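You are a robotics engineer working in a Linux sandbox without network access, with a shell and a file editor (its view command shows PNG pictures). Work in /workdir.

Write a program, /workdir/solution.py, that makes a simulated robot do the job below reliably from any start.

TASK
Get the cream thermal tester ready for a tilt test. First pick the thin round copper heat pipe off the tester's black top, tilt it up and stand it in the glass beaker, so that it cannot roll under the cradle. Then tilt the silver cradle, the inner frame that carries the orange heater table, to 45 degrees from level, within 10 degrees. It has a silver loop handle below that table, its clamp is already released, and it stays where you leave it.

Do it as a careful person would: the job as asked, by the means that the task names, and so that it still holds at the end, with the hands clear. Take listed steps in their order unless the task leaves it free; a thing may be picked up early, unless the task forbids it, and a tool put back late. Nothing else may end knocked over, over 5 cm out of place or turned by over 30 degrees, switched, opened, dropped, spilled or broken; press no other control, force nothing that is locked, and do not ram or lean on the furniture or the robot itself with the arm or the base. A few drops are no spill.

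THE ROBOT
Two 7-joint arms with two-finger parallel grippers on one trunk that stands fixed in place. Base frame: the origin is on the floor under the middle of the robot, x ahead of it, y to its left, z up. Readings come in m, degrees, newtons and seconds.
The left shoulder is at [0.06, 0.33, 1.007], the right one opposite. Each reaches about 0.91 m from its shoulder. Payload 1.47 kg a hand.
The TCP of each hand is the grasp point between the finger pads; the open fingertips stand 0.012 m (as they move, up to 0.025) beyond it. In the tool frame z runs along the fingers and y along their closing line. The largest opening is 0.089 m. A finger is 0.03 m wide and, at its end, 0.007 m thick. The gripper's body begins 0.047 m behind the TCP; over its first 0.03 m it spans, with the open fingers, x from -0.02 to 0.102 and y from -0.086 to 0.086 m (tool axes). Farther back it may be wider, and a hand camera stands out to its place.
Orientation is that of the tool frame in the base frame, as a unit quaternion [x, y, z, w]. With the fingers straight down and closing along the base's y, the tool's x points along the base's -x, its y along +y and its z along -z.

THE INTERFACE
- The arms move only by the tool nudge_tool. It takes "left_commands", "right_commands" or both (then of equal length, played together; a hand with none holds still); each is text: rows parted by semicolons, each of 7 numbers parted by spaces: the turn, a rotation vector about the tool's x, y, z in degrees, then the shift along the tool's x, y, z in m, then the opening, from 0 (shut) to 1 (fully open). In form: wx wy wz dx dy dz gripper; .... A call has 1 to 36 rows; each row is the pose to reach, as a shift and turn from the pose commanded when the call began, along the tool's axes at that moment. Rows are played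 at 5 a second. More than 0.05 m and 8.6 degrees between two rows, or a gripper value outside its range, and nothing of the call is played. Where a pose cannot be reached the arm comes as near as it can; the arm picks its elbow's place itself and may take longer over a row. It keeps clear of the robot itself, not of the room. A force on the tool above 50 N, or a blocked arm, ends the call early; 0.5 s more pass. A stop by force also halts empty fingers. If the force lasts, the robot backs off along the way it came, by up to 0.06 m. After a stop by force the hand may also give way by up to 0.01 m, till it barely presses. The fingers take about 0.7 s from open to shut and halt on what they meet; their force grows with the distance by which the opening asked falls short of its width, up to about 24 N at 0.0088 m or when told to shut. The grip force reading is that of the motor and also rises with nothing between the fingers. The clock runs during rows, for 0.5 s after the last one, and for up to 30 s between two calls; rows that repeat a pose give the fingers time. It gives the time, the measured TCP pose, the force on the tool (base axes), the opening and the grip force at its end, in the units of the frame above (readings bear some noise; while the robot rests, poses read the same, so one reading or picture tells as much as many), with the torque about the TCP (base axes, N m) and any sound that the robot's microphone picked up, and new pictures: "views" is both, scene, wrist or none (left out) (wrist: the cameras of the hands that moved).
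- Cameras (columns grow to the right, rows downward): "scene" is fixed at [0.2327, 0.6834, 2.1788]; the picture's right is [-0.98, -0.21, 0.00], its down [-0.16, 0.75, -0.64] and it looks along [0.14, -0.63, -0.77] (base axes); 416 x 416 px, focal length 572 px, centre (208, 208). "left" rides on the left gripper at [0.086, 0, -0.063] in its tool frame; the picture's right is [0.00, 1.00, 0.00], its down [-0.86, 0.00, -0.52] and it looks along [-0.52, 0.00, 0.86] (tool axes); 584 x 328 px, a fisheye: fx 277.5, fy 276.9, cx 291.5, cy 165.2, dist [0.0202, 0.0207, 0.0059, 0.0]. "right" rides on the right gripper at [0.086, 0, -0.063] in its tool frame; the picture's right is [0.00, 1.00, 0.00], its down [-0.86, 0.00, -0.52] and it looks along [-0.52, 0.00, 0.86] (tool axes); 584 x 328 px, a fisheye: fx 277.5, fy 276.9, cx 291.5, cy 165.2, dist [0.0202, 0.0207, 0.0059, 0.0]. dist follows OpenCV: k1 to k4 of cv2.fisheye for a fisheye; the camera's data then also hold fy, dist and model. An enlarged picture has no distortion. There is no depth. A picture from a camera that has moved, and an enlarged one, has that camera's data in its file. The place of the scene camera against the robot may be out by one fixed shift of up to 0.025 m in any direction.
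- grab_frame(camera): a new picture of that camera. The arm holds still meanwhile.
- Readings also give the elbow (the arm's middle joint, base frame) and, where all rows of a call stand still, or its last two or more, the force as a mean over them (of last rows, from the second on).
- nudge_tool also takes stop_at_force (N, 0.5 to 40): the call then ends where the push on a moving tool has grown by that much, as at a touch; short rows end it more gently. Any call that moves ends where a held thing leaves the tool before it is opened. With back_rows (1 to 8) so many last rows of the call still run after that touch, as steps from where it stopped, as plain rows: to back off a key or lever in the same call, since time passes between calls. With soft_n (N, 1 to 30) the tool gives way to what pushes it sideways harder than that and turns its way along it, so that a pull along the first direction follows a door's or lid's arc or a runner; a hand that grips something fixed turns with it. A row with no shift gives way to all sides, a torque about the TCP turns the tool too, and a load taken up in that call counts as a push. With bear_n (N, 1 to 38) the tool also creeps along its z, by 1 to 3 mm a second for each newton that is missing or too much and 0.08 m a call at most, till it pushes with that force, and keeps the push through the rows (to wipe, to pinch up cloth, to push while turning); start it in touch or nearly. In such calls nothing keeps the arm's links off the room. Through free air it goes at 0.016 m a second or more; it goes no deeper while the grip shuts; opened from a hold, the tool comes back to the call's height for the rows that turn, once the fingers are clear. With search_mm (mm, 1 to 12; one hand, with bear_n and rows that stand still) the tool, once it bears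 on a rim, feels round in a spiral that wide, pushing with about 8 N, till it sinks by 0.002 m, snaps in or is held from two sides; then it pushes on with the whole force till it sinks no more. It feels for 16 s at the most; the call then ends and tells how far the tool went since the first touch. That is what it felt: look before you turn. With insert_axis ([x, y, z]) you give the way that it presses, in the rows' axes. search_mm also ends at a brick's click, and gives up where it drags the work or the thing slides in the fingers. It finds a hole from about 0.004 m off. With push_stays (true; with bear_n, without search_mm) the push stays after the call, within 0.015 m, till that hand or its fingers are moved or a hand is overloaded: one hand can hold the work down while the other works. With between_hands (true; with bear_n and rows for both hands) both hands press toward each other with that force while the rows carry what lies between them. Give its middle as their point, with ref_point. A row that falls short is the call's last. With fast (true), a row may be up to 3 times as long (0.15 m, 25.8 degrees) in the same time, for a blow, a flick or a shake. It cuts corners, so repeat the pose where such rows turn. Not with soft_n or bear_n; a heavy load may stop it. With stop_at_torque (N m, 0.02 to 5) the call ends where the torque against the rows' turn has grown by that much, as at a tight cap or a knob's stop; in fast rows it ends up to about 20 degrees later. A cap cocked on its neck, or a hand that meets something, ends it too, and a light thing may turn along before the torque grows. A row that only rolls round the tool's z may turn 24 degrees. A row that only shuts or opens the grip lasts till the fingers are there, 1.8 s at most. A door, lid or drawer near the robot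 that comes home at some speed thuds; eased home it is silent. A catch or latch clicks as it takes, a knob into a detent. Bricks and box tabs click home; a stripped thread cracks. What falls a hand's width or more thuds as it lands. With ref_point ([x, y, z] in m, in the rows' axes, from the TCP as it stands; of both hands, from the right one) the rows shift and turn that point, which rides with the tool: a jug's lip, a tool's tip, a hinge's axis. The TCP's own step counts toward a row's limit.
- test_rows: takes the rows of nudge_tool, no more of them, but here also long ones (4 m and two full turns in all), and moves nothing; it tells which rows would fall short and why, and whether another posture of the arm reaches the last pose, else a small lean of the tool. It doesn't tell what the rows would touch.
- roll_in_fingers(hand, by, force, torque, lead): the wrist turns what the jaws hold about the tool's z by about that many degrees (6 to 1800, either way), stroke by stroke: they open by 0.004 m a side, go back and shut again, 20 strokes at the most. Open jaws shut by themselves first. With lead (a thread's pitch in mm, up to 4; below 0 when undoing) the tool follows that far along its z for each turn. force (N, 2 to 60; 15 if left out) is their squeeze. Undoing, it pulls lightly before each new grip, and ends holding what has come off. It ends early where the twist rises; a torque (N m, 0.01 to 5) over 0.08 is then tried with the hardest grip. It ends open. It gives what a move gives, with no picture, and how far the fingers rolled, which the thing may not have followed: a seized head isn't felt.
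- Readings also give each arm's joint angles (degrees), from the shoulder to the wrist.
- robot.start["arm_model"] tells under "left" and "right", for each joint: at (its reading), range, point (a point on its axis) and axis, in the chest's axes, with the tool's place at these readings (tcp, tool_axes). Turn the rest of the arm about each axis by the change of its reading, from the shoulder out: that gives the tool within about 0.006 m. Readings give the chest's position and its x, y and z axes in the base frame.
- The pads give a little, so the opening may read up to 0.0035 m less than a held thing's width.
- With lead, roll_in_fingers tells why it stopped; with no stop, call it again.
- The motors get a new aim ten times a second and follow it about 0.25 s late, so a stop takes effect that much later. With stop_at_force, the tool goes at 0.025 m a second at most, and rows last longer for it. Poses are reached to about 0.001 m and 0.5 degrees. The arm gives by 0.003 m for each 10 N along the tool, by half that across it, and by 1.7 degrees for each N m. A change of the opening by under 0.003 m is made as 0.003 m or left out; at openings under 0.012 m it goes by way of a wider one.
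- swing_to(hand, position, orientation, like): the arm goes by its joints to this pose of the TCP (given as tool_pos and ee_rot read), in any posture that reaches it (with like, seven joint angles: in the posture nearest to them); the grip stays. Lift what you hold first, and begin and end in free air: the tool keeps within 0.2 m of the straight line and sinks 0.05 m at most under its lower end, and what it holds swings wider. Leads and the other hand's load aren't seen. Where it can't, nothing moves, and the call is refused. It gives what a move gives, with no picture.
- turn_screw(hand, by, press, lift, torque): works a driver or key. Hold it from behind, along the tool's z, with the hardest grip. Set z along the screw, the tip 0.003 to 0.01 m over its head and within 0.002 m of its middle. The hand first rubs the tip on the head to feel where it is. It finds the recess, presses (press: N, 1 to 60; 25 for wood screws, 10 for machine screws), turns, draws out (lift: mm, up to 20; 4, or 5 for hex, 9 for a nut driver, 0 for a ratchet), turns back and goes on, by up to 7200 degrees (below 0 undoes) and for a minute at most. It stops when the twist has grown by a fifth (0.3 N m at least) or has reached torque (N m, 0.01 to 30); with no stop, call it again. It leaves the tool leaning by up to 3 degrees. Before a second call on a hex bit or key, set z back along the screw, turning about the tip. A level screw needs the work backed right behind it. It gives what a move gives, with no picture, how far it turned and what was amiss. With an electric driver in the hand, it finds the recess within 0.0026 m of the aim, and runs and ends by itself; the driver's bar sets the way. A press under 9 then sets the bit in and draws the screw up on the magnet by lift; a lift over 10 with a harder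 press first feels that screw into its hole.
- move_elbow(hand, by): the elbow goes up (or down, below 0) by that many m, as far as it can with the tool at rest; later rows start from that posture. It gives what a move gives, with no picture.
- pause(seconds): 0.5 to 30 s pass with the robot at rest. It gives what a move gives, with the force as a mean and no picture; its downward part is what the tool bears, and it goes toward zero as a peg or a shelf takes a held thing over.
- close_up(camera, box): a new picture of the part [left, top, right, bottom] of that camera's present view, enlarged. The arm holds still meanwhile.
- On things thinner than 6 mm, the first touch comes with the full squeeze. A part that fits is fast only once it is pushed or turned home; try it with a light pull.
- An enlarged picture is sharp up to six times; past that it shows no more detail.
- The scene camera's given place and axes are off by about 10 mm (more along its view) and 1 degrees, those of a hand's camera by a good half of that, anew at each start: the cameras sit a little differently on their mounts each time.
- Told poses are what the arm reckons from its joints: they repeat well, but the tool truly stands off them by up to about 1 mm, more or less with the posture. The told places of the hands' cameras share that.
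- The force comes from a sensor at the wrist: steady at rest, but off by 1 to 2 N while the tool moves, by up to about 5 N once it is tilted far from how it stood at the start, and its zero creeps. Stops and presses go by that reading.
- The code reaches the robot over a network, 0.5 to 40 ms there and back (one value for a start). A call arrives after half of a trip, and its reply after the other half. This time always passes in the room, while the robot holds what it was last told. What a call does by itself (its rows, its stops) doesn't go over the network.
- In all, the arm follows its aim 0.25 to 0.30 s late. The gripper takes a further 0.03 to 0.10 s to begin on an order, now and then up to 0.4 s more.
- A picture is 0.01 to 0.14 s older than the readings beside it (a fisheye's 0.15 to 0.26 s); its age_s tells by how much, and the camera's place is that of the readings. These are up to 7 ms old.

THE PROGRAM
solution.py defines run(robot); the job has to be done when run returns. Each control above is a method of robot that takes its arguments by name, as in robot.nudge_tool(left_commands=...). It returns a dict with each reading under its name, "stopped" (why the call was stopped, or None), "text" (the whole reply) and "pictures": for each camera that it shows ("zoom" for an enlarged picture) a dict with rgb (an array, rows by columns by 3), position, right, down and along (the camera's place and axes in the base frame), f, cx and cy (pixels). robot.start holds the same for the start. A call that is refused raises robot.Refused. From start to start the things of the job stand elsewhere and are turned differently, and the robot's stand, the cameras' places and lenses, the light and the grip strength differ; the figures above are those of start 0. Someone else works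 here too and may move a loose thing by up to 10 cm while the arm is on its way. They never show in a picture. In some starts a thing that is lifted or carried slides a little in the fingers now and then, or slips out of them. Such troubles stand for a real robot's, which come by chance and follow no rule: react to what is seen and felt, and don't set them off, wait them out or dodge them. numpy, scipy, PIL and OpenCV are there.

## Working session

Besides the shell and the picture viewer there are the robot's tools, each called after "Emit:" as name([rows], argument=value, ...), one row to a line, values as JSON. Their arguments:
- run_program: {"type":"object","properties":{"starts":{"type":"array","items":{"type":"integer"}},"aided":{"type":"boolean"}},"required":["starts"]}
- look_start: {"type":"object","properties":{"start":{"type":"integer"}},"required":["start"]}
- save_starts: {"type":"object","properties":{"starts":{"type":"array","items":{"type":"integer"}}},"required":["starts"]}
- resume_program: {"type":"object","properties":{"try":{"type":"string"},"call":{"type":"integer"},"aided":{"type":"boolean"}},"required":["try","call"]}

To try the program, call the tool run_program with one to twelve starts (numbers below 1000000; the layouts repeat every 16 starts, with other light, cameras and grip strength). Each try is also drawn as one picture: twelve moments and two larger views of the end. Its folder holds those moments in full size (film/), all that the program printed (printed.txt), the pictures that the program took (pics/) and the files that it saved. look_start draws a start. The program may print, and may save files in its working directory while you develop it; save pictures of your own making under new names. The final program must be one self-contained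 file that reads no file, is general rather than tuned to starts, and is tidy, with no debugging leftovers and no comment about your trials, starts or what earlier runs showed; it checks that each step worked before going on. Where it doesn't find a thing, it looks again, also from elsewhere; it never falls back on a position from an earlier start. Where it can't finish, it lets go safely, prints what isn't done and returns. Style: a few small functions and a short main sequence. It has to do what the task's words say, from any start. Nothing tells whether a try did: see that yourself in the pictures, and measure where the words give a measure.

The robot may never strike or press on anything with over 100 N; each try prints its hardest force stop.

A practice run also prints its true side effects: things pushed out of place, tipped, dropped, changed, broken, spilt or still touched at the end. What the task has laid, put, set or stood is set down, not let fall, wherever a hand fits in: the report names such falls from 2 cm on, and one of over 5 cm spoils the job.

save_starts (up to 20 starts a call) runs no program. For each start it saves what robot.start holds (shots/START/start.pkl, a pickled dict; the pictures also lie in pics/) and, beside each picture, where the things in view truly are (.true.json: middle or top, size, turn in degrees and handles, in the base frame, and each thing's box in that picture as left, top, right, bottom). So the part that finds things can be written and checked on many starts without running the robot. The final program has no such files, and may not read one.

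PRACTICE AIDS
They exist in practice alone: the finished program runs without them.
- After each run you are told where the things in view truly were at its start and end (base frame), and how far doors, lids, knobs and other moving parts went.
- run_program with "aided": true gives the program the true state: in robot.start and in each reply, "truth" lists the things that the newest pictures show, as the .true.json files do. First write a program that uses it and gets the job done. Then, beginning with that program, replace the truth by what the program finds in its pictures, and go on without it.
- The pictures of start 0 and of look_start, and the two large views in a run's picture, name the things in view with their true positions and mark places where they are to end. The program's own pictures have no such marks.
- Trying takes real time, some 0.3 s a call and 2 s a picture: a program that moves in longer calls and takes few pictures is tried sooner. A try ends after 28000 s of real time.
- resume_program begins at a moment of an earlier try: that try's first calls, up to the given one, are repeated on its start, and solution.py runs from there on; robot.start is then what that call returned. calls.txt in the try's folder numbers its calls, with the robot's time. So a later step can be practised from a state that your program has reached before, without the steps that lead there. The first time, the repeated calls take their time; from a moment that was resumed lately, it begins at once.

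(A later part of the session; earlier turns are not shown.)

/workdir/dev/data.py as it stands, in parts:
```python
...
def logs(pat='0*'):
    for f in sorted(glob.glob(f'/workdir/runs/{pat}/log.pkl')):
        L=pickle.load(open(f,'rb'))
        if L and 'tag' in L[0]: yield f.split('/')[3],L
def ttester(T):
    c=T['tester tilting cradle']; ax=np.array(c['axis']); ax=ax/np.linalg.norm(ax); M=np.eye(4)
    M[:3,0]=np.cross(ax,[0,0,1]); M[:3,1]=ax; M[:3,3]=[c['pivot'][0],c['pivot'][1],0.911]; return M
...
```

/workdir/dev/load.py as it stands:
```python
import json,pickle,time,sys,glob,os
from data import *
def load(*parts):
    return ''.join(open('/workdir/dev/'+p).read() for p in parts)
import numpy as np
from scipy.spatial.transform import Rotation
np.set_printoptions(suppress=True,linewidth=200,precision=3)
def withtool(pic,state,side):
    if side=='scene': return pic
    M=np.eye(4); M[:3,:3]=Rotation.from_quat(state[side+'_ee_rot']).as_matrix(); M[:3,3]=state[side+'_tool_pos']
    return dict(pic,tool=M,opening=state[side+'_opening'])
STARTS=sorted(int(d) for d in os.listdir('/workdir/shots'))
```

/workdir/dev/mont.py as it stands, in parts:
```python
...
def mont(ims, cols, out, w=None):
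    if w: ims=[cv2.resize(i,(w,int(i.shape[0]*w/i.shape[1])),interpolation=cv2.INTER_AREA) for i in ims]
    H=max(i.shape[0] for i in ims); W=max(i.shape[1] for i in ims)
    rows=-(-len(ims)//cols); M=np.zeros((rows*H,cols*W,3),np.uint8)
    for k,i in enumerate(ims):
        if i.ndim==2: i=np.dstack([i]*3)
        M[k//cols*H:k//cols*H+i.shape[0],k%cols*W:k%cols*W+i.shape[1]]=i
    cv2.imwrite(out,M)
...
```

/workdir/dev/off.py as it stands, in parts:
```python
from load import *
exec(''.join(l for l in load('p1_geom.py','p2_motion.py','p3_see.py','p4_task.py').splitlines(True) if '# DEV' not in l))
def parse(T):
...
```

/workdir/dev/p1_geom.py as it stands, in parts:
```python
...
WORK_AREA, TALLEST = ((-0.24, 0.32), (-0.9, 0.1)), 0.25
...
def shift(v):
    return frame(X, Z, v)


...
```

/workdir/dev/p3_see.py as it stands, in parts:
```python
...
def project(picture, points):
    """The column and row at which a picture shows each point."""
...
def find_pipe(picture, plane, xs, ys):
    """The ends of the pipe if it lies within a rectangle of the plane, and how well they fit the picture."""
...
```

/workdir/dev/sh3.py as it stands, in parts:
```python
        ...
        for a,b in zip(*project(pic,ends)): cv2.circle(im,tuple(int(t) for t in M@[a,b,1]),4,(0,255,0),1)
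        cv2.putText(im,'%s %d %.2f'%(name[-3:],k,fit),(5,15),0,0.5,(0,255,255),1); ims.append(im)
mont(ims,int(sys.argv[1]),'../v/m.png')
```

Emit:
run_program(starts=[64,65,66,67,68,70,71,72,73,74,76,77], aided=true)

```text
start 64: the program ran to its end; ended at 103 s after 55 calls; force stops 0; side effects: none; picture: runs/019_start64/film.png
truly, at the start (base frame, m): round heat pipe middle [0.547, -0.115, 0.915], turned -129.0 degrees; glass beaker middle [0.502, -0.405, 0.959], turned -62.0 degrees; tester tilting cradle middle [0.617, 0.221, 1.227], turned to -0.0 degrees (shut 0.0, open 90.0); tester cold plate ram middle [0.618, 0.211, 1.346], slid to 0.0 (shut 0.0, open 0.093); thermal tester start button middle [0.46, 0.35, 0.913], slid to -0.0 (shut 0.0, open 0.004); thermal tester emergency stop middle [0.46, -0.195, 0.934], slid to 0.0 (shut 0.0, open 0.008); thermal tester stop button middle [0.46, 0.23, 0.913], slid to -0.0 (shut 0.0, open 0.004); lid middle [0.665, -0.255, 1.016], turned -145.0 degrees; alcohol spray bottle trigger middle [0.727, -0.217, 1.115], turned to -0.0 degrees (shut 0.0, open 20.0); grease tub middle [0.665, -0.255, 0.966], turned -145.0 degrees
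truly, at the end (base frame, m): round heat pipe middle [0.503, -0.422, 0.986], turned -90.0 degrees; glass beaker middle [0.502, -0.406, 0.959], turned -62.0 degrees; tester tilting cradle middle [0.581, 0.221, 1.246], turned to 44.6 degrees (shut 0.0, open 90.0); tester cold plate ram middle [0.665, 0.211, 1.33], slid to 0.0004 (shut 0.0, open 0.093); tester tilt clamp middle [0.633, 0.402, 1.335], turned to 90.0 degrees (shut 0.0, open 90.0); thermal tester stop button middle [0.46, 0.23, 0.913], slid to -0.0 (shut 0.0, open 0.004); thermal tester start button middle [0.46, 0.35, 0.913], slid to -0.0 (shut 0.0, open 0.004)
truly, parts that move: tester tilting cradle turns from 0 (shut) to 90 (open) degrees: -0 at the start, -0 to 44.6 on the way, 44.6 at the end; tester cold plate ram slides from 0 (shut) to 93 (open) mm: 0 at the start, 0 to 0.4 on the way, 0.4 at the end; thermal tester start button slides from 0 (shut) to 4 (open) mm: -0 at the start, -0 to -0 on the way, -0 at the end; thermal tester emergency stop slides from 0 (shut) to 8 (open) mm: 0 at the start, 0 to 0 on the way, 0 at the end; thermal tester stop button slides from 0 (shut) to 4 (open) mm: -0 at the start, -0 to -0 on the way, -0 at the end; alcohol spray bottle trigger turns from 0 (shut) to 20 (open) degrees: -0 at the start, -0 to -0 on the way, -0 at the end; tester tilt clamp turns from 0 (shut) to 90 (open) degrees: 90 at the start, 90 to 90 on the way, 90 at the end
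The pipe stands in the beaker and the cradle is tilted by 45 degrees.

start 65: the program ran to its end; ended at 179 s after 98 calls; force stops 0; side effects: none; picture: runs/019_start65/film.png
truly, at the start (base frame, m): round heat pipe middle [0.627, -0.288, 0.914], turned -98.0 degrees; glass beaker middle [0.494, -0.329, 0.959], turned -103.0 degrees; tester tilting cradle middle [0.667, 0.171, 1.227], turned to -0.0 degrees (shut 0.0, open 90.0); tester cold plate ram middle [0.668, 0.161, 1.346], slid to 0.0 (shut 0.0, open 0.093); thermal tester start button middle [0.51, 0.3, 0.913], slid to -0.0 (shut 0.0, open 0.004); thermal tester stop button middle [0.51, 0.18, 0.913], slid to -0.0 (shut 0.0, open 0.004)
truly, at the end (base frame, m): round heat pipe middle [0.498, -0.346, 0.986], turned -74.0 degrees; glass beaker middle [0.494, -0.33, 0.959], turned -103.0 degrees; tester tilting cradle middle [0.631, 0.171, 1.247], turned to 45.4 degrees (shut 0.0, open 90.0); tester cold plate ram middle [0.716, 0.161, 1.329], slid to 0.0004 (shut 0.0, open 0.093); tester tilt clamp middle [0.683, 0.352, 1.335], turned to 90.0 degrees (shut 0.0, open 90.0); thermal tester stop button middle [0.51, 0.18, 0.913], slid to -0.0 (shut 0.0, open 0.004); thermal tester start button middle [0.51, 0.3, 0.913], slid to -0.0 (shut 0.0, open 0.004)
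truly, parts that move: tester tilting cradle turns from 0 (shut) to 90 (open) degrees: -0 at the start, -0 to 45.4 on the way, 45.4 at the end; tester cold plate ram slides from 0 (shut) to 93 (open) mm: 0 at the start, 0 to 0.4 on the way, 0.4 at the end; thermal tester start button slides from 0 (shut) to 4 (open) mm: -0 at the start, -0 to -0 on the way, -0 at the end; thermal tester stop button slides from 0 (shut) to 4 (open) mm: -0 at the start, -0 to -0 on the way, -0 at the end; thermal tester emergency stop slides from 0 (shut) to 8 (open) mm: 0 at the start, 0 to 0 on the way, 0 at the end; alcohol spray bottle trigger turns from 0 (shut) to 20 (open) degrees: -0 at the start, -0 to -0 on the way, -0 at the end; tester computer flap turns from 0 (shut) to 100 (open) degrees: 0 at the start, 0 to 0 on the way, 0 at the end; tester tilt clamp turns from 0 (shut) to 90 (open) degrees: 90 at the start, 90 to 90 on the way, 90 at the end
Once more, as the pipe left the fingers
The pipe stands in the beaker and the cradle is tilted by 46 degrees.

start 66: the program ran to its end; ended at 195 s after 104 calls; force stops 0; side effects: none; picture: runs/019_start66/film.png
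truly, at the start (base frame, m): round heat pipe middle [0.46, -0.63, 0.914], turned 142.0 degrees; glass beaker middle [0.381, -0.502, 0.957], turned 178.0 degrees; tester tilting cradle middle [0.592, -0.351, 1.227], turned to -0.0 degrees (shut 0.0, open 90.0); tester cold plate ram middle [0.586, -0.358, 1.346], slid to 0.0 (shut 0.0, open 0.093)
truly, at the end (base frame, m): round heat pipe middle [0.395, -0.495, 0.984], turned -150.0 degrees; glass beaker middle [0.383, -0.501, 0.957], turned 177.0 degrees; tester tilting cradle middle [0.567, -0.325, 1.247], turned to 45.4 degrees (shut 0.0, open 90.0); tester cold plate ram middle [0.62, -0.392, 1.329], slid to 0.0004 (shut 0.0, open 0.093); tester tilt clamp middle [0.732, -0.233, 1.335], turned to 90.0 degrees (shut 0.0, open 90.0); thermal tester stop button middle [0.488, -0.233, 0.913], slid to -0.0 (shut 0.0, open 0.004)
truly, parts that move: tester tilting cradle turns from 0 (shut) to 90 (open) degrees: -0 at the start, -0 to 45.4 on the way, 45.4 at the end; tester cold plate ram slides from 0 (shut) to 93 (open) mm: 0 at the start, 0 to 0.4 on the way, 0.4 at the end; alcohol spray bottle trigger turns from 0 (shut) to 20 (open) degrees: -0 at the start, -0 to -0 on the way, -0 at the end; thermal tester emergency stop slides from 0 (shut) to 8 (open) mm: 0 at the start, 0 to 0 on the way, 0 at the end; thermal tester stop button slides from 0 (shut) to 4 (open) mm: -0 at the start, -0 to -0 on the way, -0 at the end; thermal tester start button slides from 0 (shut) to 4 (open) mm: -0 at the start, -0 to -0 on the way, -0 at the end; tester tilt clamp turns from 0 (shut) to 90 (open) degrees: 90 at the start, 90 to 90 on the way, 90 at the end
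The pipe stands in the beaker and the cradle is tilted by 45 degrees.

start 67: the program ran to its end; ended at 116 s after 66 calls; force stops 0; side effects: none; picture: runs/019_start67/film.png
truly, at the start (base frame, m): round heat pipe middle [0.52, -0.072, 0.915], turned -125.0 degrees; glass beaker middle [0.569, -0.406, 0.957], turned 17.0 degrees; force stand middle [-2.319, 1.028, 0.975], turned 90.0 degrees; tester tilting cradle middle [0.617, 0.221, 1.227], turned to -0.0 degrees (shut 0.0, open 90.0); tester cold plate ram middle [0.618, 0.211, 1.346], slid to 0.0 (shut 0.0, open 0.093); thermal tester emergency stop middle [0.46, -0.195, 0.934], slid to 0.0 (shut 0.0, open 0.008); lid middle [0.665, -0.255, 1.016], turned -145.0 degrees; alcohol spray bottle trigger middle [0.727, -0.217, 1.115], turned to -0.0 degrees (shut 0.0, open 20.0); grease tub middle [0.665, -0.255, 0.966], turned -145.0 degrees
truly, at the end (base frame, m): round heat pipe middle [0.58, -0.416, 0.984], turned -59.0 degrees; glass beaker middle [0.569, -0.406, 0.957], turned 17.0 degrees; force stand middle [-2.319, 1.028, 0.975], turned 90.0 degrees; tester tilting cradle middle [0.58, 0.221, 1.248], turned to 46.6 degrees (shut 0.0, open 90.0); tester cold plate ram middle [0.667, 0.211, 1.328], slid to 0.0004 (shut 0.0, open 0.093); tester tilt clamp middle [0.633, 0.402, 1.335], turned to 90.0 degrees (shut 0.0, open 90.0); thermal tester stop button middle [0.46, 0.23, 0.913], slid to -0.0 (shut 0.0, open 0.004)
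truly, parts that move: tester tilting cradle turns from 0 (shut) to 90 (open) degrees: -0 at the start, -0 to 46.6 on the way, 46.6 at the end; tester cold plate ram slides from 0 (shut) to 93 (open) mm: 0 at the start, 0 to 0.4 on the way, 0.4 at the end; thermal tester emergency stop slides from 0 (shut) to 8 (open) mm: 0 at the start, 0 to 0 on the way, 0 at the end; alcohol spray bottle trigger turns from 0 (shut) to 20 (open) degrees: -0 at the start, -0 to -0 on the way, -0 at the end; thermal tester stop button slides from 0 (shut) to 4 (open) mm: -0 at the start, -0 to -0 on the way, -0 at the end; thermal tester start button slides from 0 (shut) to 4 (open) mm: -0 at the start, -0 to -0 on the way, -0 at the end; tester tilt clamp turns from 0 (shut) to 90 (open) degrees: 90 at the start, 90 to 90 on the way, 90 at the end
Once more, as the pipe is not in sight
The pipe stands in the beaker and the cradle is tilted by 47 degrees.

start 68: the program ran to its end; ended at 133 s after 69 calls; force stops 0; side effects: none; picture: runs/019_start68/film.png
truly, at the start (base frame, m): round heat pipe middle [0.473, 0.031, 0.916], turned -48.0 degrees; glass beaker middle [0.557, -0.436, 0.957], turned -118.0 degrees; tester tilting cradle middle [0.617, 0.171, 1.227], turned to -0.0 degrees (shut 0.0, open 90.0); thermal tester emergency stop middle [0.46, -0.245, 0.934], slid to 0.0 (shut 0.0, open 0.008); thermal tester start button middle [0.46, 0.3, 0.913], slid to -0.0 (shut 0.0, open 0.004); tester cold plate ram middle [0.618, 0.161, 1.346], slid to 0.0 (shut 0.0, open 0.093); thermal tester stop button middle [0.46, 0.18, 0.913], slid to -0.0 (shut 0.0, open 0.004); lid middle [0.665, -0.305, 1.016], turned -145.0 degrees; alcohol spray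 bottle trigger middle [0.727, -0.267, 1.115], turned to -0.0 degrees (shut 0.0, open 20.0); grease tub middle [0.665, -0.305, 0.966], turned -145.0 degrees
truly, at the end (base frame, m): round heat pipe middle [0.563, -0.422, 0.984], turned -127.0 degrees; glass beaker middle [0.557, -0.436, 0.957], turned -118.0 degrees; tester tilting cradle middle [0.58, 0.171, 1.248], turned to 47.2 degrees (shut 0.0, open 90.0); tester cold plate ram middle [0.667, 0.161, 1.328], slid to 0.0004 (shut 0.0, open 0.093); tester tilt clamp middle [0.633, 0.352, 1.335], turned to 90.0 degrees (shut 0.0, open 90.0); thermal tester stop button middle [0.46, 0.18, 0.913], slid to -0.0 (shut 0.0, open 0.004)
truly, parts that move: tester tilting cradle turns from 0 (shut) to 90 (open) degrees: -0 at the start, -0 to 47.2 on the way, 47.2 at the end; thermal tester emergency stop slides from 0 (shut) to 8 (open) mm: 0 at the start, 0 to 0 on the way, 0 at the end; thermal tester start button slides from 0 (shut) to 4 (open) mm: -0 at the start, -0 to -0 on the way, -0 at the end; tester cold plate ram slides from 0 (shut) to 93 (open) mm: 0 at the start, 0 to 0.4 on the way, 0.4 at the end; thermal tester stop button slides from 0 (shut) to 4 (open) mm: -0 at the start, -0 to -0 on the way, -0 at the end; alcohol spray bottle trigger turns from 0 (shut) to 20 (open) degrees: -0 at the start, -0 to -0 on the way, -0 at the end; tester tilt clamp turns from 0 (shut) to 90 (open) degrees: 90 at the start, 90 to 90 on the way, 90 at the end
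The pipe stands in the beaker and the cradle is tilted by 45 degrees.

start 70: the program ran to its end; ended at 159 s after 87 calls; force stops 0; side effects: none; picture: runs/019_start70/film.png
truly, at the start (base frame, m): round heat pipe middle [0.592, -0.166, 0.915], turned -45.0 degrees; glass beaker middle [0.656, -0.529, 0.957], turned -148.0 degrees; tester tilting cradle middle [0.667, 0.171, 1.227], turned to -0.0 degrees (shut 0.0, open 90.0); thermal tester start button middle [0.51, 0.3, 0.913], slid to -0.0 (shut 0.0, open 0.004); thermal tester stop button middle [0.51, 0.18, 0.913], slid to -0.0 (shut 0.0, open 0.004); tester cold plate ram middle [0.668, 0.161, 1.346], slid to 0.0 (shut 0.0, open 0.093)
truly, at the end (base frame, m): round heat pipe middle [0.663, -0.543, 0.984], turned 120.0 degrees; glass beaker middle [0.657, -0.53, 0.957], turned -147.0 degrees; tester tilting cradle middle [0.632, 0.171, 1.246], turned to 44.1 degrees (shut 0.0, open 90.0); tester cold plate ram middle [0.715, 0.161, 1.33], slid to 0.0004 (shut 0.0, open 0.093); tester tilt clamp middle [0.683, 0.352, 1.335], turned to 90.0 degrees (shut 0.0, open 90.0); thermal tester stop button middle [0.51, 0.18, 0.913], slid to -0.0 (shut 0.0, open 0.004); thermal tester start button middle [0.51, 0.3, 0.913], slid to -0.0 (shut 0.0, open 0.004)
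truly, parts that move: tester tilting cradle turns from 0 (shut) to 90 (open) degrees: -0 at the start, -0 to 44.1 on the way, 44.1 at the end; thermal tester start button slides from 0 (shut) to 4 (open) mm: -0 at the start, -0 to -0 on the way, -0 at the end; thermal tester stop button slides from 0 (shut) to 4 (open) mm: -0 at the start, -0 to -0 on the way, -0 at the end; tester cold plate ram slides from 0 (shut) to 93 (open) mm: 0 at the start, 0 to 0.4 on the way, 0.4 at the end; thermal tester emergency stop slides from 0 (shut) to 8 (open) mm: 0 at the start, 0 to 0 on the way, 0 at the end; alcohol spray bottle trigger turns from 0 (shut) to 20 (open) degrees: -0 at the start, -0 to -0 on the way, -0 at the end; tester tilt clamp turns from 0 (shut) to 90 (open) degrees: 90 at the start, 90 to 90 on the way, 90 at the end
Once more, as the pipe is not in sight
The pipe stands in the beaker and the cradle is tilted by 46 degrees.

start 71: the program ran to its end; ended at 102 s after 54 calls; force stops 0; side effects: none; picture: runs/019_start71/film.png
truly, at the start (base frame, m): round heat pipe middle [0.453, -0.027, 0.916], turned 72.0 degrees; glass beaker middle [0.466, -0.37, 0.959], turned -147.0 degrees; tester tilting cradle middle [0.617, 0.121, 1.227], turned to -0.0 degrees (shut 0.0, open 90.0); tester tilt clamp middle [0.633, 0.302, 1.335], turned to 90.0 degrees (shut 0.0, open 90.0); thermal tester emergency stop middle [0.46, -0.295, 0.934], slid to 0.0 (shut 0.0, open 0.008); thermal tester start button middle [0.46, 0.25, 0.913], slid to -0.0 (shut 0.0, open 0.004); tester cold plate ram middle [0.618, 0.111, 1.346], slid to 0.0 (shut 0.0, open 0.093); lid middle [0.665, -0.355, 1.016], turned -145.0 degrees; thermal tester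 stop button middle [0.46, 0.13, 0.913], slid to -0.0 (shut 0.0, open 0.004); alcohol spray bottle trigger middle [0.727, -0.317, 1.115], turned to -0.0 degrees (shut 0.0, open 20.0); grease tub middle [0.665, -0.355, 0.966], turned -145.0 degrees
truly, at the end (base frame, m): round heat pipe middle [0.471, -0.385, 0.987], turned 105.0 degrees; glass beaker middle [0.467, -0.371, 0.959], turned -147.0 degrees; tester tilting cradle middle [0.581, 0.121, 1.247], turned to 45.6 degrees (shut 0.0, open 90.0); tester cold plate ram middle [0.666, 0.111, 1.329], slid to 0.0004 (shut 0.0, open 0.093); tester tilt clamp middle [0.633, 0.302, 1.335], turned to 90.0 degrees (shut 0.0, open 90.0); thermal tester stop button middle [0.46, 0.13, 0.913], slid to -0.0 (shut 0.0, open 0.004)
truly, parts that move: tester tilting cradle turns from 0 (shut) to 90 (open) degrees: -0 at the start, -0 to 45.6 on the way, 45.6 at the end; tester tilt clamp turns from 0 (shut) to 90 (open) degrees: 90 at the start, 90 to 90 on the way, 90 at the end; thermal tester emergency stop slides from 0 (shut) to 8 (open) mm: 0 at the start, 0 to 0 on the way, 0 at the end; thermal tester start button slides from 0 (shut) to 4 (open) mm: -0 at the start, -0 to -0 on the way, -0 at the end; tester cold plate ram slides from 0 (shut) to 93 (open) mm: 0 at the start, 0 to 0.4 on the way, 0.4 at the end; thermal tester stop button slides from 0 (shut) to 4 (open) mm: -0 at the start, -0 to -0 on the way, -0 at the end; alcohol spray bottle trigger turns from 0 (shut) to 20 (open) degrees: -0 at the start, -0 to -0 on the way, -0 at the end
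The pipe stands in the beaker and the cradle is tilted by 46 degrees.

start 72: the program ran to its end; ended at 170 s after 93 calls; force stops 0; side effects: none; picture: runs/019_start72/film.png
truly, at the start (base frame, m): round heat pipe middle [0.373, -0.564, 0.914], turned -36.0 degrees; glass beaker middle [0.093, -0.643, 0.959], turned -3.0 degrees; tester tilting cradle middle [0.522, -0.351, 1.227], turned to -0.0 degrees (shut 0.0, open 90.0); tester cold plate ram middle [0.516, -0.358, 1.346], slid to 0.0 (shut 0.0, open 0.093)
truly, at the end (base frame, m): round heat pipe middle [0.11, -0.644, 0.985], turned -169.0 degrees; glass beaker middle [0.092, -0.643, 0.959], turned -3.0 degrees; tester tilting cradle middle [0.496, -0.325, 1.247], turned to 46.4 degrees (shut 0.0, open 90.0); tester cold plate ram middle [0.55, -0.393, 1.328], slid to 0.0004 (shut 0.0, open 0.093); tester tilt clamp middle [0.661, -0.233, 1.335], turned to 90.0 degrees (shut 0.0, open 90.0); thermal tester stop button middle [0.417, -0.233, 0.913], slid to -0.0 (shut 0.0, open 0.004)
truly, parts that move: tester tilting cradle turns from 0 (shut) to 90 (open) degrees: -0 at the start, -0 to 46.4 on the way, 46.4 at the end; tester cold plate ram slides from 0 (shut) to 93 (open) mm: 0 at the start, 0 to 0.4 on the way, 0.4 at the end; alcohol spray bottle trigger turns from 0 (shut) to 20 (open) degrees: -0 at the start, -0 to -0 on the way, -0 at the end; thermal tester emergency stop slides from 0 (shut) to 8 (open) mm: 0 at the start, 0 to 0 on the way, 0 at the end; thermal tester stop button slides from 0 (shut) to 4 (open) mm: -0 at the start, -0 to -0 on the way, -0 at the end; thermal tester start button slides from 0 (shut) to 4 (open) mm: -0 at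 the start, -0 to -0 on the way, -0 at the end; tester tilt clamp turns from 0 (shut) to 90 (open) degrees: 90 at the start, 90 to 90 on the way, 90 at the end
The pipe stands in the beaker and the cradle is tilted by 45 degrees.

start 73: the program ran to its end; ended at 173 s after 99 calls; force stops 0; side effects: none; picture: runs/019_start73/film.png
truly, at the start (base frame, m): round heat pipe middle [0.468, -0.111, 0.916], turned -108.0 degrees; glass beaker middle [0.673, -0.151, 0.957], turned 53.0 degrees; tester tilting cradle middle [0.617, 0.121, 1.227], turned to -0.0 degrees (shut 0.0, open 90.0); thermal tester emergency stop middle [0.46, -0.295, 0.934], slid to 0.0 (shut 0.0, open 0.008); thermal tester start button middle [0.46, 0.25, 0.913], slid to -0.0 (shut 0.0, open 0.004); tester cold plate ram middle [0.618, 0.111, 1.346], slid to 0.0 (shut 0.0, open 0.093); lid middle [0.665, -0.355, 1.016], turned -145.0 degrees; thermal tester stop button middle [0.46, 0.13, 0.913], slid to -0.0 (shut 0.0, open 0.004); alcohol spray bottle trigger middle [0.727, -0.317, 1.115], turned to -0.0 degrees (shut 0.0, open 20.0); grease tub middle [0.665, -0.355, 0.966], turned -145.0 degrees
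truly, at the end (base frame, m): round heat pipe middle [0.69, -0.152, 0.984], turned -3.0 degrees; glass beaker middle [0.674, -0.151, 0.957], turned 53.0 degrees; tester tilting cradle middle [0.581, 0.121, 1.247], turned to 45.1 degrees (shut 0.0, open 90.0); tester cold plate ram middle [0.665, 0.111, 1.329], slid to 0.0004 (shut 0.0, open 0.093); tester tilt clamp middle [0.633, 0.302, 1.335], turned to 90.0 degrees (shut 0.0, open 90.0); thermal tester stop button middle [0.46, 0.13, 0.913], slid to -0.0 (shut 0.0, open 0.004)
truly, parts that move: tester tilting cradle turns from 0 (shut) to 90 (open) degrees: -0 at the start, -0 to 45.1 on the way, 45.1 at the end; thermal tester emergency stop slides from 0 (shut) to 8 (open) mm: 0 at the start, 0 to 0 on the way, 0 at the end; thermal tester start button slides from 0 (shut) to 4 (open) mm: -0 at the start, -0 to -0 on the way, -0 at the end; tester cold plate ram slides from 0 (shut) to 93 (open) mm: 0 at the start, 0 to 0.4 on the way, 0.4 at the end; thermal tester stop button slides from 0 (shut) to 4 (open) mm: -0 at the start, -0 to -0 on the way, -0 at the end; alcohol spray bottle trigger turns from 0 (shut) to 20 (open) degrees: -0 at the start, -0 to -0 on the way, -0 at the end; tester tilt clamp turns from 0 (shut) to 90 (open) degrees: 90 at the start, 90 to 90 on the way, 90 at the end
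Once more, as the pipe lies elsewhere now
Once more, as the pipe left the fingers
The pipe stands in the beaker and the cradle is tilted by 45 degrees.

start 74: the program ran to its end; ended at 223 s after 123 calls; force stops 0; side effects: none; picture: runs/019_start74/film.png
truly, at the start (base frame, m): round heat pipe middle [0.551, -0.067, 0.915], turned 159.0 degrees; glass beaker middle [0.511, -0.401, 0.959], turned -30.0 degrees; tester tilting cradle middle [0.617, 0.171, 1.227], turned to -0.0 degrees (shut 0.0, open 90.0); thermal tester emergency stop middle [0.46, -0.245, 0.934], slid to 0.0 (shut 0.0, open 0.008); thermal tester start button middle [0.46, 0.3, 0.913], slid to -0.0 (shut 0.0, open 0.004); tester cold plate ram middle [0.618, 0.161, 1.346], slid to 0.0 (shut 0.0, open 0.093); thermal tester stop button middle [0.46, 0.18, 0.913], slid to -0.0 (shut 0.0, open 0.004); lid middle [0.665, -0.305, 1.016], turned -145.0 degrees; alcohol spray bottle trigger middle [0.727, -0.267, 1.115], turned to -0.0 degrees (shut 0.0, open 20.0); grease tub middle [0.665, -0.305, 0.966], turned -145.0 degrees
truly, at the end (base frame, m): round heat pipe middle [0.524, -0.392, 0.985], turned 47.0 degrees; glass beaker middle [0.511, -0.401, 0.959], turned -30.0 degrees; tester tilting cradle middle [0.581, 0.171, 1.247], turned to 45.3 degrees (shut 0.0, open 90.0); tester cold plate ram middle [0.666, 0.161, 1.329], slid to 0.0004 (shut 0.0, open 0.093); tester tilt clamp middle [0.633, 0.352, 1.335], turned to 90.0 degrees (shut 0.0, open 90.0); thermal tester stop button middle [0.46, 0.18, 0.913], slid to -0.0 (shut 0.0, open 0.004); thermal tester start button middle [0.46, 0.3, 0.913], slid to -0.0 (shut 0.0, open 0.004)
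truly, parts that move: tester tilting cradle turns from 0 (shut) to 90 (open) degrees: -0 at the start, -0 to 45.3 on the way, 45.3 at the end; thermal tester emergency stop slides from 0 (shut) to 8 (open) mm: 0 at the start, 0 to 0 on the way, 0 at the end; thermal tester start button slides from 0 (shut) to 4 (open) mm: -0 at the start, -0 to -0 on the way, -0 at the end; tester cold plate ram slides from 0 (shut) to 93 (open) mm: 0 at the start, 0 to 0.4 on the way, 0.4 at the end; thermal tester stop button slides from 0 (shut) to 4 (open) mm: -0 at the start, -0 to -0 on the way, -0 at the end; alcohol spray bottle trigger turns from 0 (shut) to 20 (open) degrees: -0 at the start, -0 to -0 on the way, -0 at the end; tester tilt clamp turns from 0 (shut) to 90 (open) degrees: 90 at the start, 90 to 90 on the way, 90 at the end
Once more, as the pipe lies elsewhere now
Once more, as the pipe lies elsewhere now
Once more, as the pipe left the fingers
The pipe stands in the beaker and the cradle is tilted by 45 degrees.

start 76: the program ran to its end; ended at 118 s after 69 calls; force stops 0; side effects: none; picture: runs/019_start76/film.png
truly, at the start (base frame, m): round heat pipe middle [0.471, -0.285, 0.916], turned -148.0 degrees; glass beaker middle [0.558, -0.48, 0.957], turned 16.0 degrees; tester tilting cradle middle [0.617, 0.221, 1.227], turned to -0.0 degrees (shut 0.0, open 90.0); tester cold plate ram middle [0.618, 0.211, 1.346], slid to 0.0 (shut 0.0, open 0.093); thermal tester start button middle [0.46, 0.35, 0.913], slid to -0.0 (shut 0.0, open 0.004); thermal tester emergency stop middle [0.46, -0.195, 0.934], slid to 0.0 (shut 0.0, open 0.008); thermal tester stop button middle [0.46, 0.23, 0.913], slid to -0.0 (shut 0.0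, open 0.004); lid middle [0.665, -0.255, 1.016], turned -145.0 degrees; alcohol spray bottle trigger middle [0.727, -0.217, 1.115], turned to -0.0 degrees (shut 0.0, open 20.0); grease tub middle [0.665, -0.255, 0.966], turned -145.0 degrees
truly, at the end (base frame, m): round heat pipe middle [0.573, -0.489, 0.984], turned 121.0 degrees; glass beaker middle [0.558, -0.481, 0.957], turned 16.0 degrees; tester tilting cradle middle [0.582, 0.221, 1.246], turned to 43.7 degrees (shut 0.0, open 90.0); tester cold plate ram middle [0.664, 0.211, 1.33], slid to 0.0004 (shut 0.0, open 0.093); tester tilt clamp middle [0.633, 0.402, 1.335], turned to 90.0 degrees (shut 0.0, open 90.0); thermal tester stop button middle [0.46, 0.23, 0.913], slid to -0.0 (shut 0.0, open 0.004)
truly, parts that move: tester tilting cradle turns from 0 (shut) to 90 (open) degrees: -0 at the start, -0 to 43.7 on the way, 43.7 at the end; tester cold plate ram slides from 0 (shut) to 93 (open) mm: 0 at the start, 0 to 0.4 on the way, 0.4 at the end; thermal tester start button slides from 0 (shut) to 4 (open) mm: -0 at the start, -0 to -0 on the way, -0 at the end; thermal tester emergency stop slides from 0 (shut) to 8 (open) mm: 0 at the start, 0 to 0 on the way, 0 at the end; thermal tester stop button slides from 0 (shut) to 4 (open) mm: -0 at the start, -0 to -0 on the way, -0 at the end; alcohol spray bottle trigger turns from 0 (shut) to 20 (open) degrees: -0 at the start, -0 to -0 on the way, -0 at the end; tester tilt clamp turns from 0 (shut) to 90 (open) degrees: 90 at the start, 90 to 90 on the way, 90 at the end
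The pipe stands in the beaker and the cradle is tilted by 45 degrees.

start 77: the program ran to its end; ended at 101 s after 54 calls; force stops 0; side effects: none; picture: runs/019_start77/film.png
truly, at the start (base frame, m): round heat pipe middle [0.441, -0.037, 0.916], turned -24.0 degrees; glass beaker middle [0.409, -0.262, 0.959], turned 171.0 degrees; tester tilting cradle middle [0.567, 0.221, 1.227], turned to -0.0 degrees (shut 0.0, open 90.0); tester cold plate ram middle [0.568, 0.211, 1.346], slid to 0.0 (shut 0.0, open 0.093); thermal tester emergency stop middle [0.41, -0.195, 0.934], slid to 0.0 (shut 0.0, open 0.008); lid middle [0.615, -0.255, 1.016], turned -145.0 degrees; alcohol spray bottle trigger middle [0.677, -0.217, 1.115], turned to -0.0 degrees (shut 0.0, open 20.0); grease tub middle [0.615, -0.255, 0.966], turned -145.0 degrees; alcohol spray bottle middle [0.665, -0.185, 1.035], turned 110.0 degrees; insulating block middle [0.495, -0.6, 0.925], turned -82.0 degrees
truly, at the end (base frame, m): round heat pipe middle [0.416, -0.274, 0.986], turned -57.0 degrees; glass beaker middle [0.409, -0.263, 0.959], turned 171.0 degrees; tester tilting cradle middle [0.531, 0.221, 1.246], turned to 44.6 degrees (shut 0.0, open 90.0); tester cold plate ram middle [0.615, 0.211, 1.33], slid to 0.0004 (shut 0.0, open 0.093); tester tilt clamp middle [0.583, 0.402, 1.335], turned to 90.0 degrees (shut 0.0, open 90.0); thermal tester stop button middle [0.41, 0.23, 0.913], slid to -0.0 (shut 0.0, open 0.004)
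truly, parts that move: tester tilting cradle turns from 0 (shut) to 90 (open) degrees: -0 at the start, -0 to 44.6 on the way, 44.6 at the end; tester cold plate ram slides from 0 (shut) to 93 (open) mm: 0 at the start, 0 to 0.4 on the way, 0.4 at the end; thermal tester emergency stop slides from 0 (shut) to 8 (open) mm: 0 at the start, 0 to 0 on the way, 0 at the end; alcohol spray bottle trigger turns from 0 (shut) to 20 (open) degrees: -0 at the start, -0 to -0 on the way, -0 at the end; thermal tester stop button slides from 0 (shut) to 4 (open) mm: -0 at the start, -0 to -0 on the way, -0 at the end; thermal tester start button slides from 0 (shut) to 4 (open) mm: -0 at the start, -0 to -0 on the way, -0 at the end; tester tilt clamp turns from 0 (shut) to 90 (open) degrees: 90 at the start, 90 to 90 on the way, 90 at the end
The pipe stands in the beaker and the cradle is tilted by 46 degrees.
```

```bash
cd /workdir/runs; for s in 65 73 74; do echo == $s; grep -v "^  pic\|^ \[\|^clutter\|^tilt" 019_start$s/trace.txt | grep -B3 -A1 "left the tool" | cut -c1-150; done; echo; grep -h "^beaker" 01[89]*/trace.txt | awk '{printf "%.2f ", $(NF-1)}'; echo; grep -h "^bottom" 01[89]*/trace.txt | awk '{printf "%.3f ", $2}'; echo; grep -h "^stands" 01[89]*/trace.txt | awk '$3>0.1 && $2!=$3{printf "%.2f ", $3}'; echo; grep -h "MOVED" 01[89]*/trace.txt | grep -v "heat pipe" | cut -c1-150; grep "REFUSED" 01[89]*/trace.txt | cut -c1-200;  grep "  stop" 01[89]*/trace.txt | grep -v "changed by as much\|left the tool" | cut -c1-200; grep -c "^slide" 019*/trace.txt | tr '\n' ' '; grep -h "  stop" 01[89]*/trace.txt | awk '{print $3,$4}' | sort | uniq -c
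```

```text
== 65
grip 0.0076 -0.0024000000000000687 [0.1 0.  3.7] 0.009166646429365528
  MOVED 38 carry_to_beaker round heat pipe [0.621, -0.347, 0.914] -> [0.62, -0.344, 1.031] -83.0 -84.0 0
  MOVED 39 locate_beaker round heat pipe [0.62, -0.344, 1.031] -> [0.539, -0.395, 0.916] -84.0 -92.0 0
  stop 39 locate_beaker swing_to stopped (right hand): the held thing left the tool; the commanded pose is now the measured one
Once more, as the pipe left the fingers
== 73
pipe [ 0.4989 -0.1732  0.915 ] [0.789]
  stop 33 grip_pipe nudge_tool stopped in row 12 (right hand): the force on the tool changed by as much as was asked; the commanded
grip 0.0077 -0.0020000000000000018 [-0.9 -0.1  4.4] -0.022698117735276822
  stop 36 carry_to_beaker nudge_tool stopped in row 6 (right hand): the held thing left the tool; the commanded pose is now the measured 
Once more, as the pipe left the fingers
== 74
grip 0.0076 -0.002341695531890453 [-1.6 -0.5  3.9] -20.0383512222868
slide 189 3.7441908013490055
  MOVED 33 slide_clear round heat pipe [0.551, -0.067, 0.915] -> [0.594, -0.123, 0.914] 159.0 172.0 45
  stop 33 slide_clear nudge_tool stopped in row 11 (right hand): the held thing left the tool; the commanded pose is now the measured
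  stop 34 slide_clear nudge_tool stopped in row 4 (right hand): the force on the tool changed by as much as was asked; the commanded 

0.62 0.68 0.62 0.49 0.50 0.70 0.39 0.44 0.57 0.60 0.67 0.56 0.62 0.58 0.64 0.68 0.68 0.59 0.39 0.43 0.64 0.62 0.67 0.70 0.70 0.61 0.67 0.69 0.68 0.72 0.69 0.66 0.60 0.60 0.69 0.64 0.62 0.45 0.51 0.69 0.71 0.59 0.60 0.80 0.80 0.59 0.54 0.55 0.58 0.59 0.51 0.47 0.67 0.64 
0.003 0.007 -0.001 0.000 0.003 0.004 0.005 0.000 0.000 0.003 0.010 -0.001 0.006 0.002 -0.002 -0.000 0.005 0.003 0.011 0.008 0.001 
0.60 0.62 0.63 0.65 0.65 0.50 0.67 0.57 0.49 0.48 0.65 0.49 0.64 0.58 0.56 0.65 0.46 0.68 0.60 0.59 0.48 
019_start74/trace.txt:  REFUSED 110 tilt_cradle swing_to it found no way there; nothing moved
019_start64/trace.txt:0 019_start65/trace.txt:1 019_start66/trace.txt:3 019_start67/trace.txt:0 019_start68/trace.txt:1 019_start70/trace.txt:1 019_start71/trace.txt:0 019_start72/trace.txt:2 019_start73/trace.txt:0 019_start74/trace.txt:1 019_start76/trace.txt:0 019_start77/trace.txt:0       4 carry_to_beaker nudge_tool
     38 grip_pipe nudge_tool
      1 locate_beaker swing_to
     21 lower_into_beaker nudge_tool
     12 slide_clear nudge_tool
```

View /workdir/runs/019_start66/film.png

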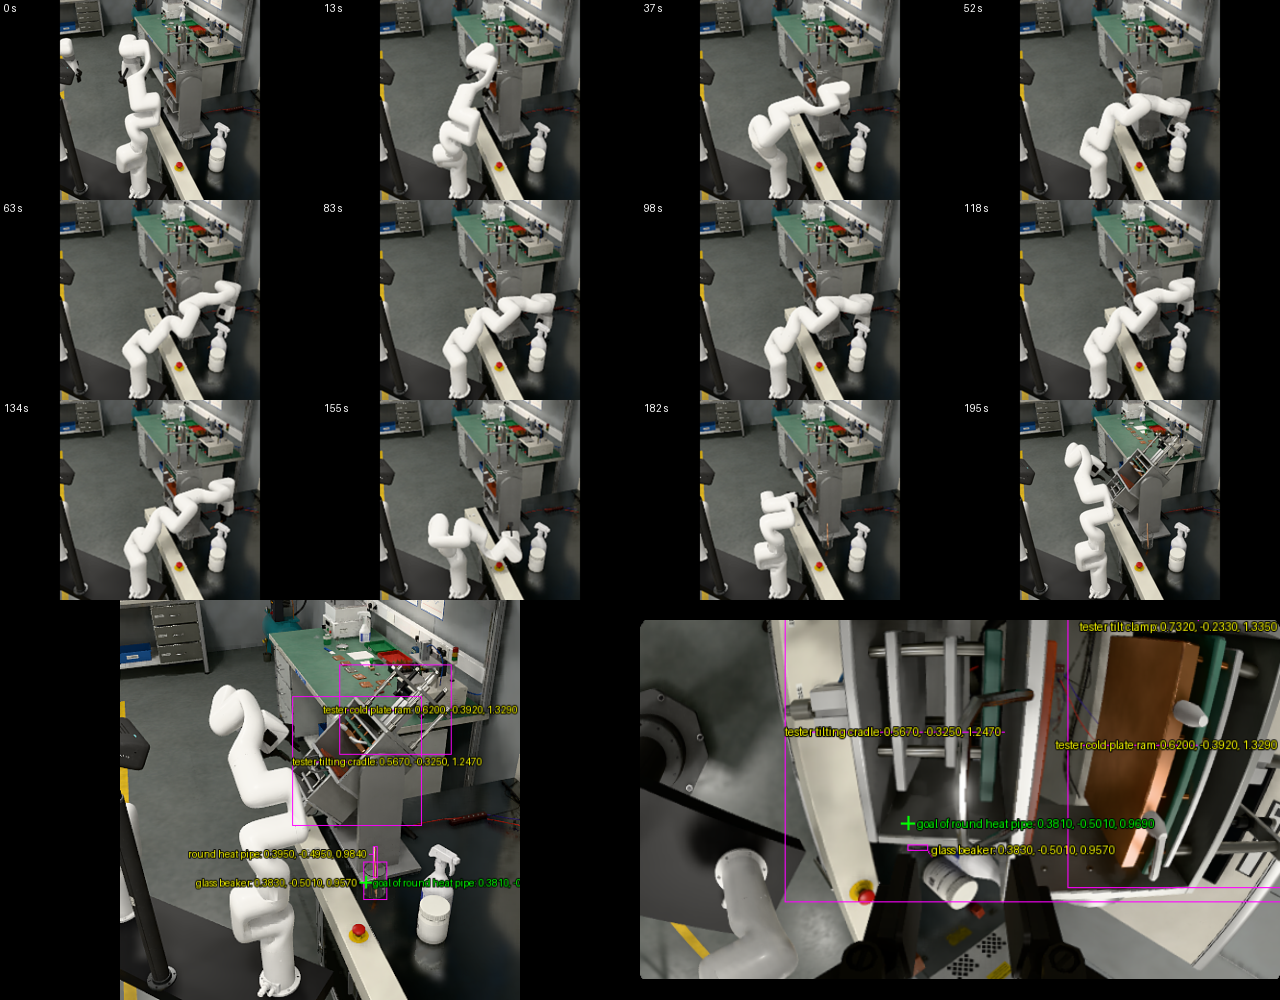

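```bash
cd /workdir/runs; grep -v "^  pic\|^ \[\|^clutter\|^tilt\|^stands" 019_start74/trace.txt | cut -c1-140; for s in 67 70; do echo == $s;  grep -v "^ \[\|^clutter\|^tilt\|^stands" 019_start$s/trace.txt | grep -B5 -A2 "not in sight" | cut -c1-140; done
```

```text
beaker [ 0.5145 -0.4039  1.006 ] 0.5415187066048864 0.007071067811865301
pipe [ 0.5537 -0.0701  0.915 ] [0.6798 0.7081 0.7597]
pipe [ 0.552  -0.0685  0.915 ] [0.7891]
pipe [ 0.6867 -0.414   0.915 ] [0.6773]
pipe [ 0.5515 -0.0684  0.915 ] [0.6368]
Once more, as the pipe lies elsewhere now
pipe [ 0.5522 -0.0685  0.915 ] [0.7776]
pipe [ 0.5473 -0.0658  0.915 ] [0.701]
  stop 30 grip_pipe nudge_tool stopped in row 15 (right hand): the force on the tool changed by as much as was asked; the commanded
grip 0.0076 -0.002341695531890453 [-1.6 -0.5  3.9] -20.0383512222868
slide 189 3.7441908013490055
  MOVED 33 slide_clear round heat pipe [0.551, -0.067, 0.915] -> [0.594, -0.123, 0.914] 159.0 172.0 45
  stop 33 slide_clear nudge_tool stopped in row 11 (right hand): the held thing left the tool; the commanded pose is now the measured
  stop 34 slide_clear nudge_tool stopped in row 4 (right hand): the force on the tool changed by as much as was asked; the commanded 
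  MOVED 35 slide_clear round heat pipe [0.594, -0.122, 0.914] -> [0.596, -0.113, 0.914] 172.0 165.0 45
pipe [ 0.5942 -0.1172  0.915 ] [0.6534]
pipe [ 0.5919 -0.1134  0.915 ] [0.7961]
  MOVED 40 grip_pipe round heat pipe [0.596, -0.113, 0.914] -> [0.648, -0.141, 0.914] 165.0 165.0 45
pipe [ 0.6318 -0.1357  0.915 ] [0.4425]
pipe [ 0.642  -0.1422  0.915 ] [0.778]
Once more, as the pipe lies elsewhere now
pipe [ 0.6485 -0.1434  0.915 ] [0.783]
pipe [ 0.6438 -0.1403  0.915 ] [0.7437]
  stop 51 grip_pipe nudge_tool stopped in row 17 (right hand): the force on the tool changed by as much as was asked; the commanded
grip 0.0076 -0.0041000000000001036 [ 0.1 -0.3  2.9] -0.016047616710811154
  MOVED 54 carry_to_beaker round heat pipe [0.648, -0.14, 0.914] -> [0.652, -0.145, 1.03] 164.0 164.0 45
  MOVED 55 locate_beaker round heat pipe [0.652, -0.145, 1.03] -> [0.665, -0.113, 1.055] 164.0 160.0 61
Once more, as the pipe left the fingers
  MOVED 56 let_go round heat pipe [0.665, -0.113, 1.055] -> [0.671, -0.096, 0.914] 160.0 164.0 45
   56 heard thud
beaker [ 0.5147 -0.4008  1.006 ] 0.5542537433822528 0.007071067811865301
pipe [ 0.6695 -0.1093  0.915 ] [0.8131 0.8102 0.8075]
pipe [ 0.6666 -0.0966  0.915 ] [0.7817]
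pipe [ 0.6648 -0.0955  0.915 ] [0.7543]
  stop 85 grip_pipe nudge_tool stopped in row 17 (right hand): the force on the tool changed by as much as was asked; the commanded
grip 0.008 -0.0042000000000000925 [ 0.4 -0.8  4.3] -0.22711175316527513
  MOVED 88 carry_to_beaker round heat pipe [0.671, -0.097, 0.914] -> [0.671, -0.098, 1.032] 165.0 165.0 45
  MOVED 89 locate_beaker round heat pipe [0.671, -0.098, 1.032] -> [0.634, -0.11, 1.241] 165.0 161.0 16
  MOVED 90 locate_beaker round heat pipe [0.634, -0.11, 1.241] -> [0.638, -0.494, 1.315] 161.0 126.0 16
  MOVED 91 locate_beaker round heat pipe [0.638, -0.494, 1.315] -> [0.617, -0.45, 1.069] 126.0 127.0 42
beaker [ 0.5167 -0.3958  1.006 ] 0.5757647352642465 0.005385164807134653
  MOVED 93 lower_into_beaker round heat pipe [0.617, -0.45, 1.069] -> [0.601, -0.415, 1.095] 127.0 114.0 43
  MOVED 94 lower_into_beaker round heat pipe [0.601, -0.415, 1.095] -> [0.574, -0.388, 1.115] 114.0 96.0 59
  MOVED 95 lower_into_beaker round heat pipe [0.574, -0.388, 1.115] -> [0.537, -0.375, 1.109] 96.0 45.0 80
  MOVED 96 lower_into_beaker round heat pipe [0.537, -0.375, 1.109] -> [0.527, -0.386, 1.009] 45.0 45.0 80
  MOVED 97 lower_into_beaker round heat pipe [0.527, -0.386, 1.009] -> [0.527, -0.386, 0.994] 45.0 45.0 80
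  stop 97 lower_into_beaker nudge_tool stopped in row 13 (right hand): the force on the tool changed by as much as was asked; the commanded
bottom 0.010811406333211426
  MOVED 98 carry_to_beaker round heat pipe [0.527, -0.386, 0.994] -> [0.524, -0.392, 0.985] 45.0 47.0 67
  REFUSED 110 tilt_cradle swing_to it found no way there; nothing moved
The pipe stands in the beaker and the cradle is tilted by 45 degrees.
== 67
  MOVED 20 grip_pipe round heat pipe [0.52, -0.072, 0.915] -> [0.578, -0.083, 0.914] -125.0 -128.0 0
  pic 21 8 correction 34.8
pipe [ 0.377  -0.1554  0.915 ] [0.006]
  pic 24 9 grip_pipe 38.6
pipe [ 0.5746 -0.0788  0.915 ] [0.349]
Once more, as the pipe is not in sight
  pic 27 10 correction 42.1
pipe [ 0.5721 -0.0826  0.915 ] [0.8421]
== 70
  MOVED 20 grip_pipe round heat pipe [0.592, -0.166, 0.915] -> [0.635, -0.114, 0.914] -45.0 -28.0 0
  pic 21 8 correction 38.3
pipe [ 0.6326 -0.1095  0.915 ] [0.201]
  pic 24 9 grip_pipe 41.8
pipe [ 0.6299 -0.1163  0.915 ] [0.481]
Once more, as the pipe is not in sight
  pic 27 10 correction 48.2
pipe [ 0.6357 -0.115   0.915 ] [0.7864]
```

```bash
cd /workdir/dev; grep "^  pic" ../runs/019_start74/trace.txt | sed -n 5,8p; cat > sh4.py <<'E'
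from load import *
import cv2
exec(load('p1_geom.py','p2_motion.py','p3_see.py'))
ims=[]
for a in sys.argv[2:]:
    pat,ks=a.split(':'); name,L=next(logs(pat))
    for k in map(int,ks.split(',')):
        e=L[k]; pic=withtool(e['pic'],e['state'],e['cam']); im=np.ascontiguousarray(e['pic']['rgb'][...,::-1])
        T=ttester(e['truth']); ends,fit=find_pipe(pic,T@shift(0.004*Z),*WORK_AREA)
        for a,b in zip(*project(pic,ends)): cv2.circle(im,(int(a),int(b)),4,(0,255,0),1)
        cv2.putText(im,'%s %d %.2f'%(name[-3:],k,fit),(5,15),0,0.5,(0,255,255),1); ims.append(im)
mont(ims,int(sys.argv[1]),'../v/m.png')
E
python3 sh4.py 3 019_start74:7,8,9
```

```text
  pic 18 7 correction 32.8
  pic 20 8 correction 39.2
  pic 23 9 grip_pipe 42.8
  pic 26 10 correction 48.6
```

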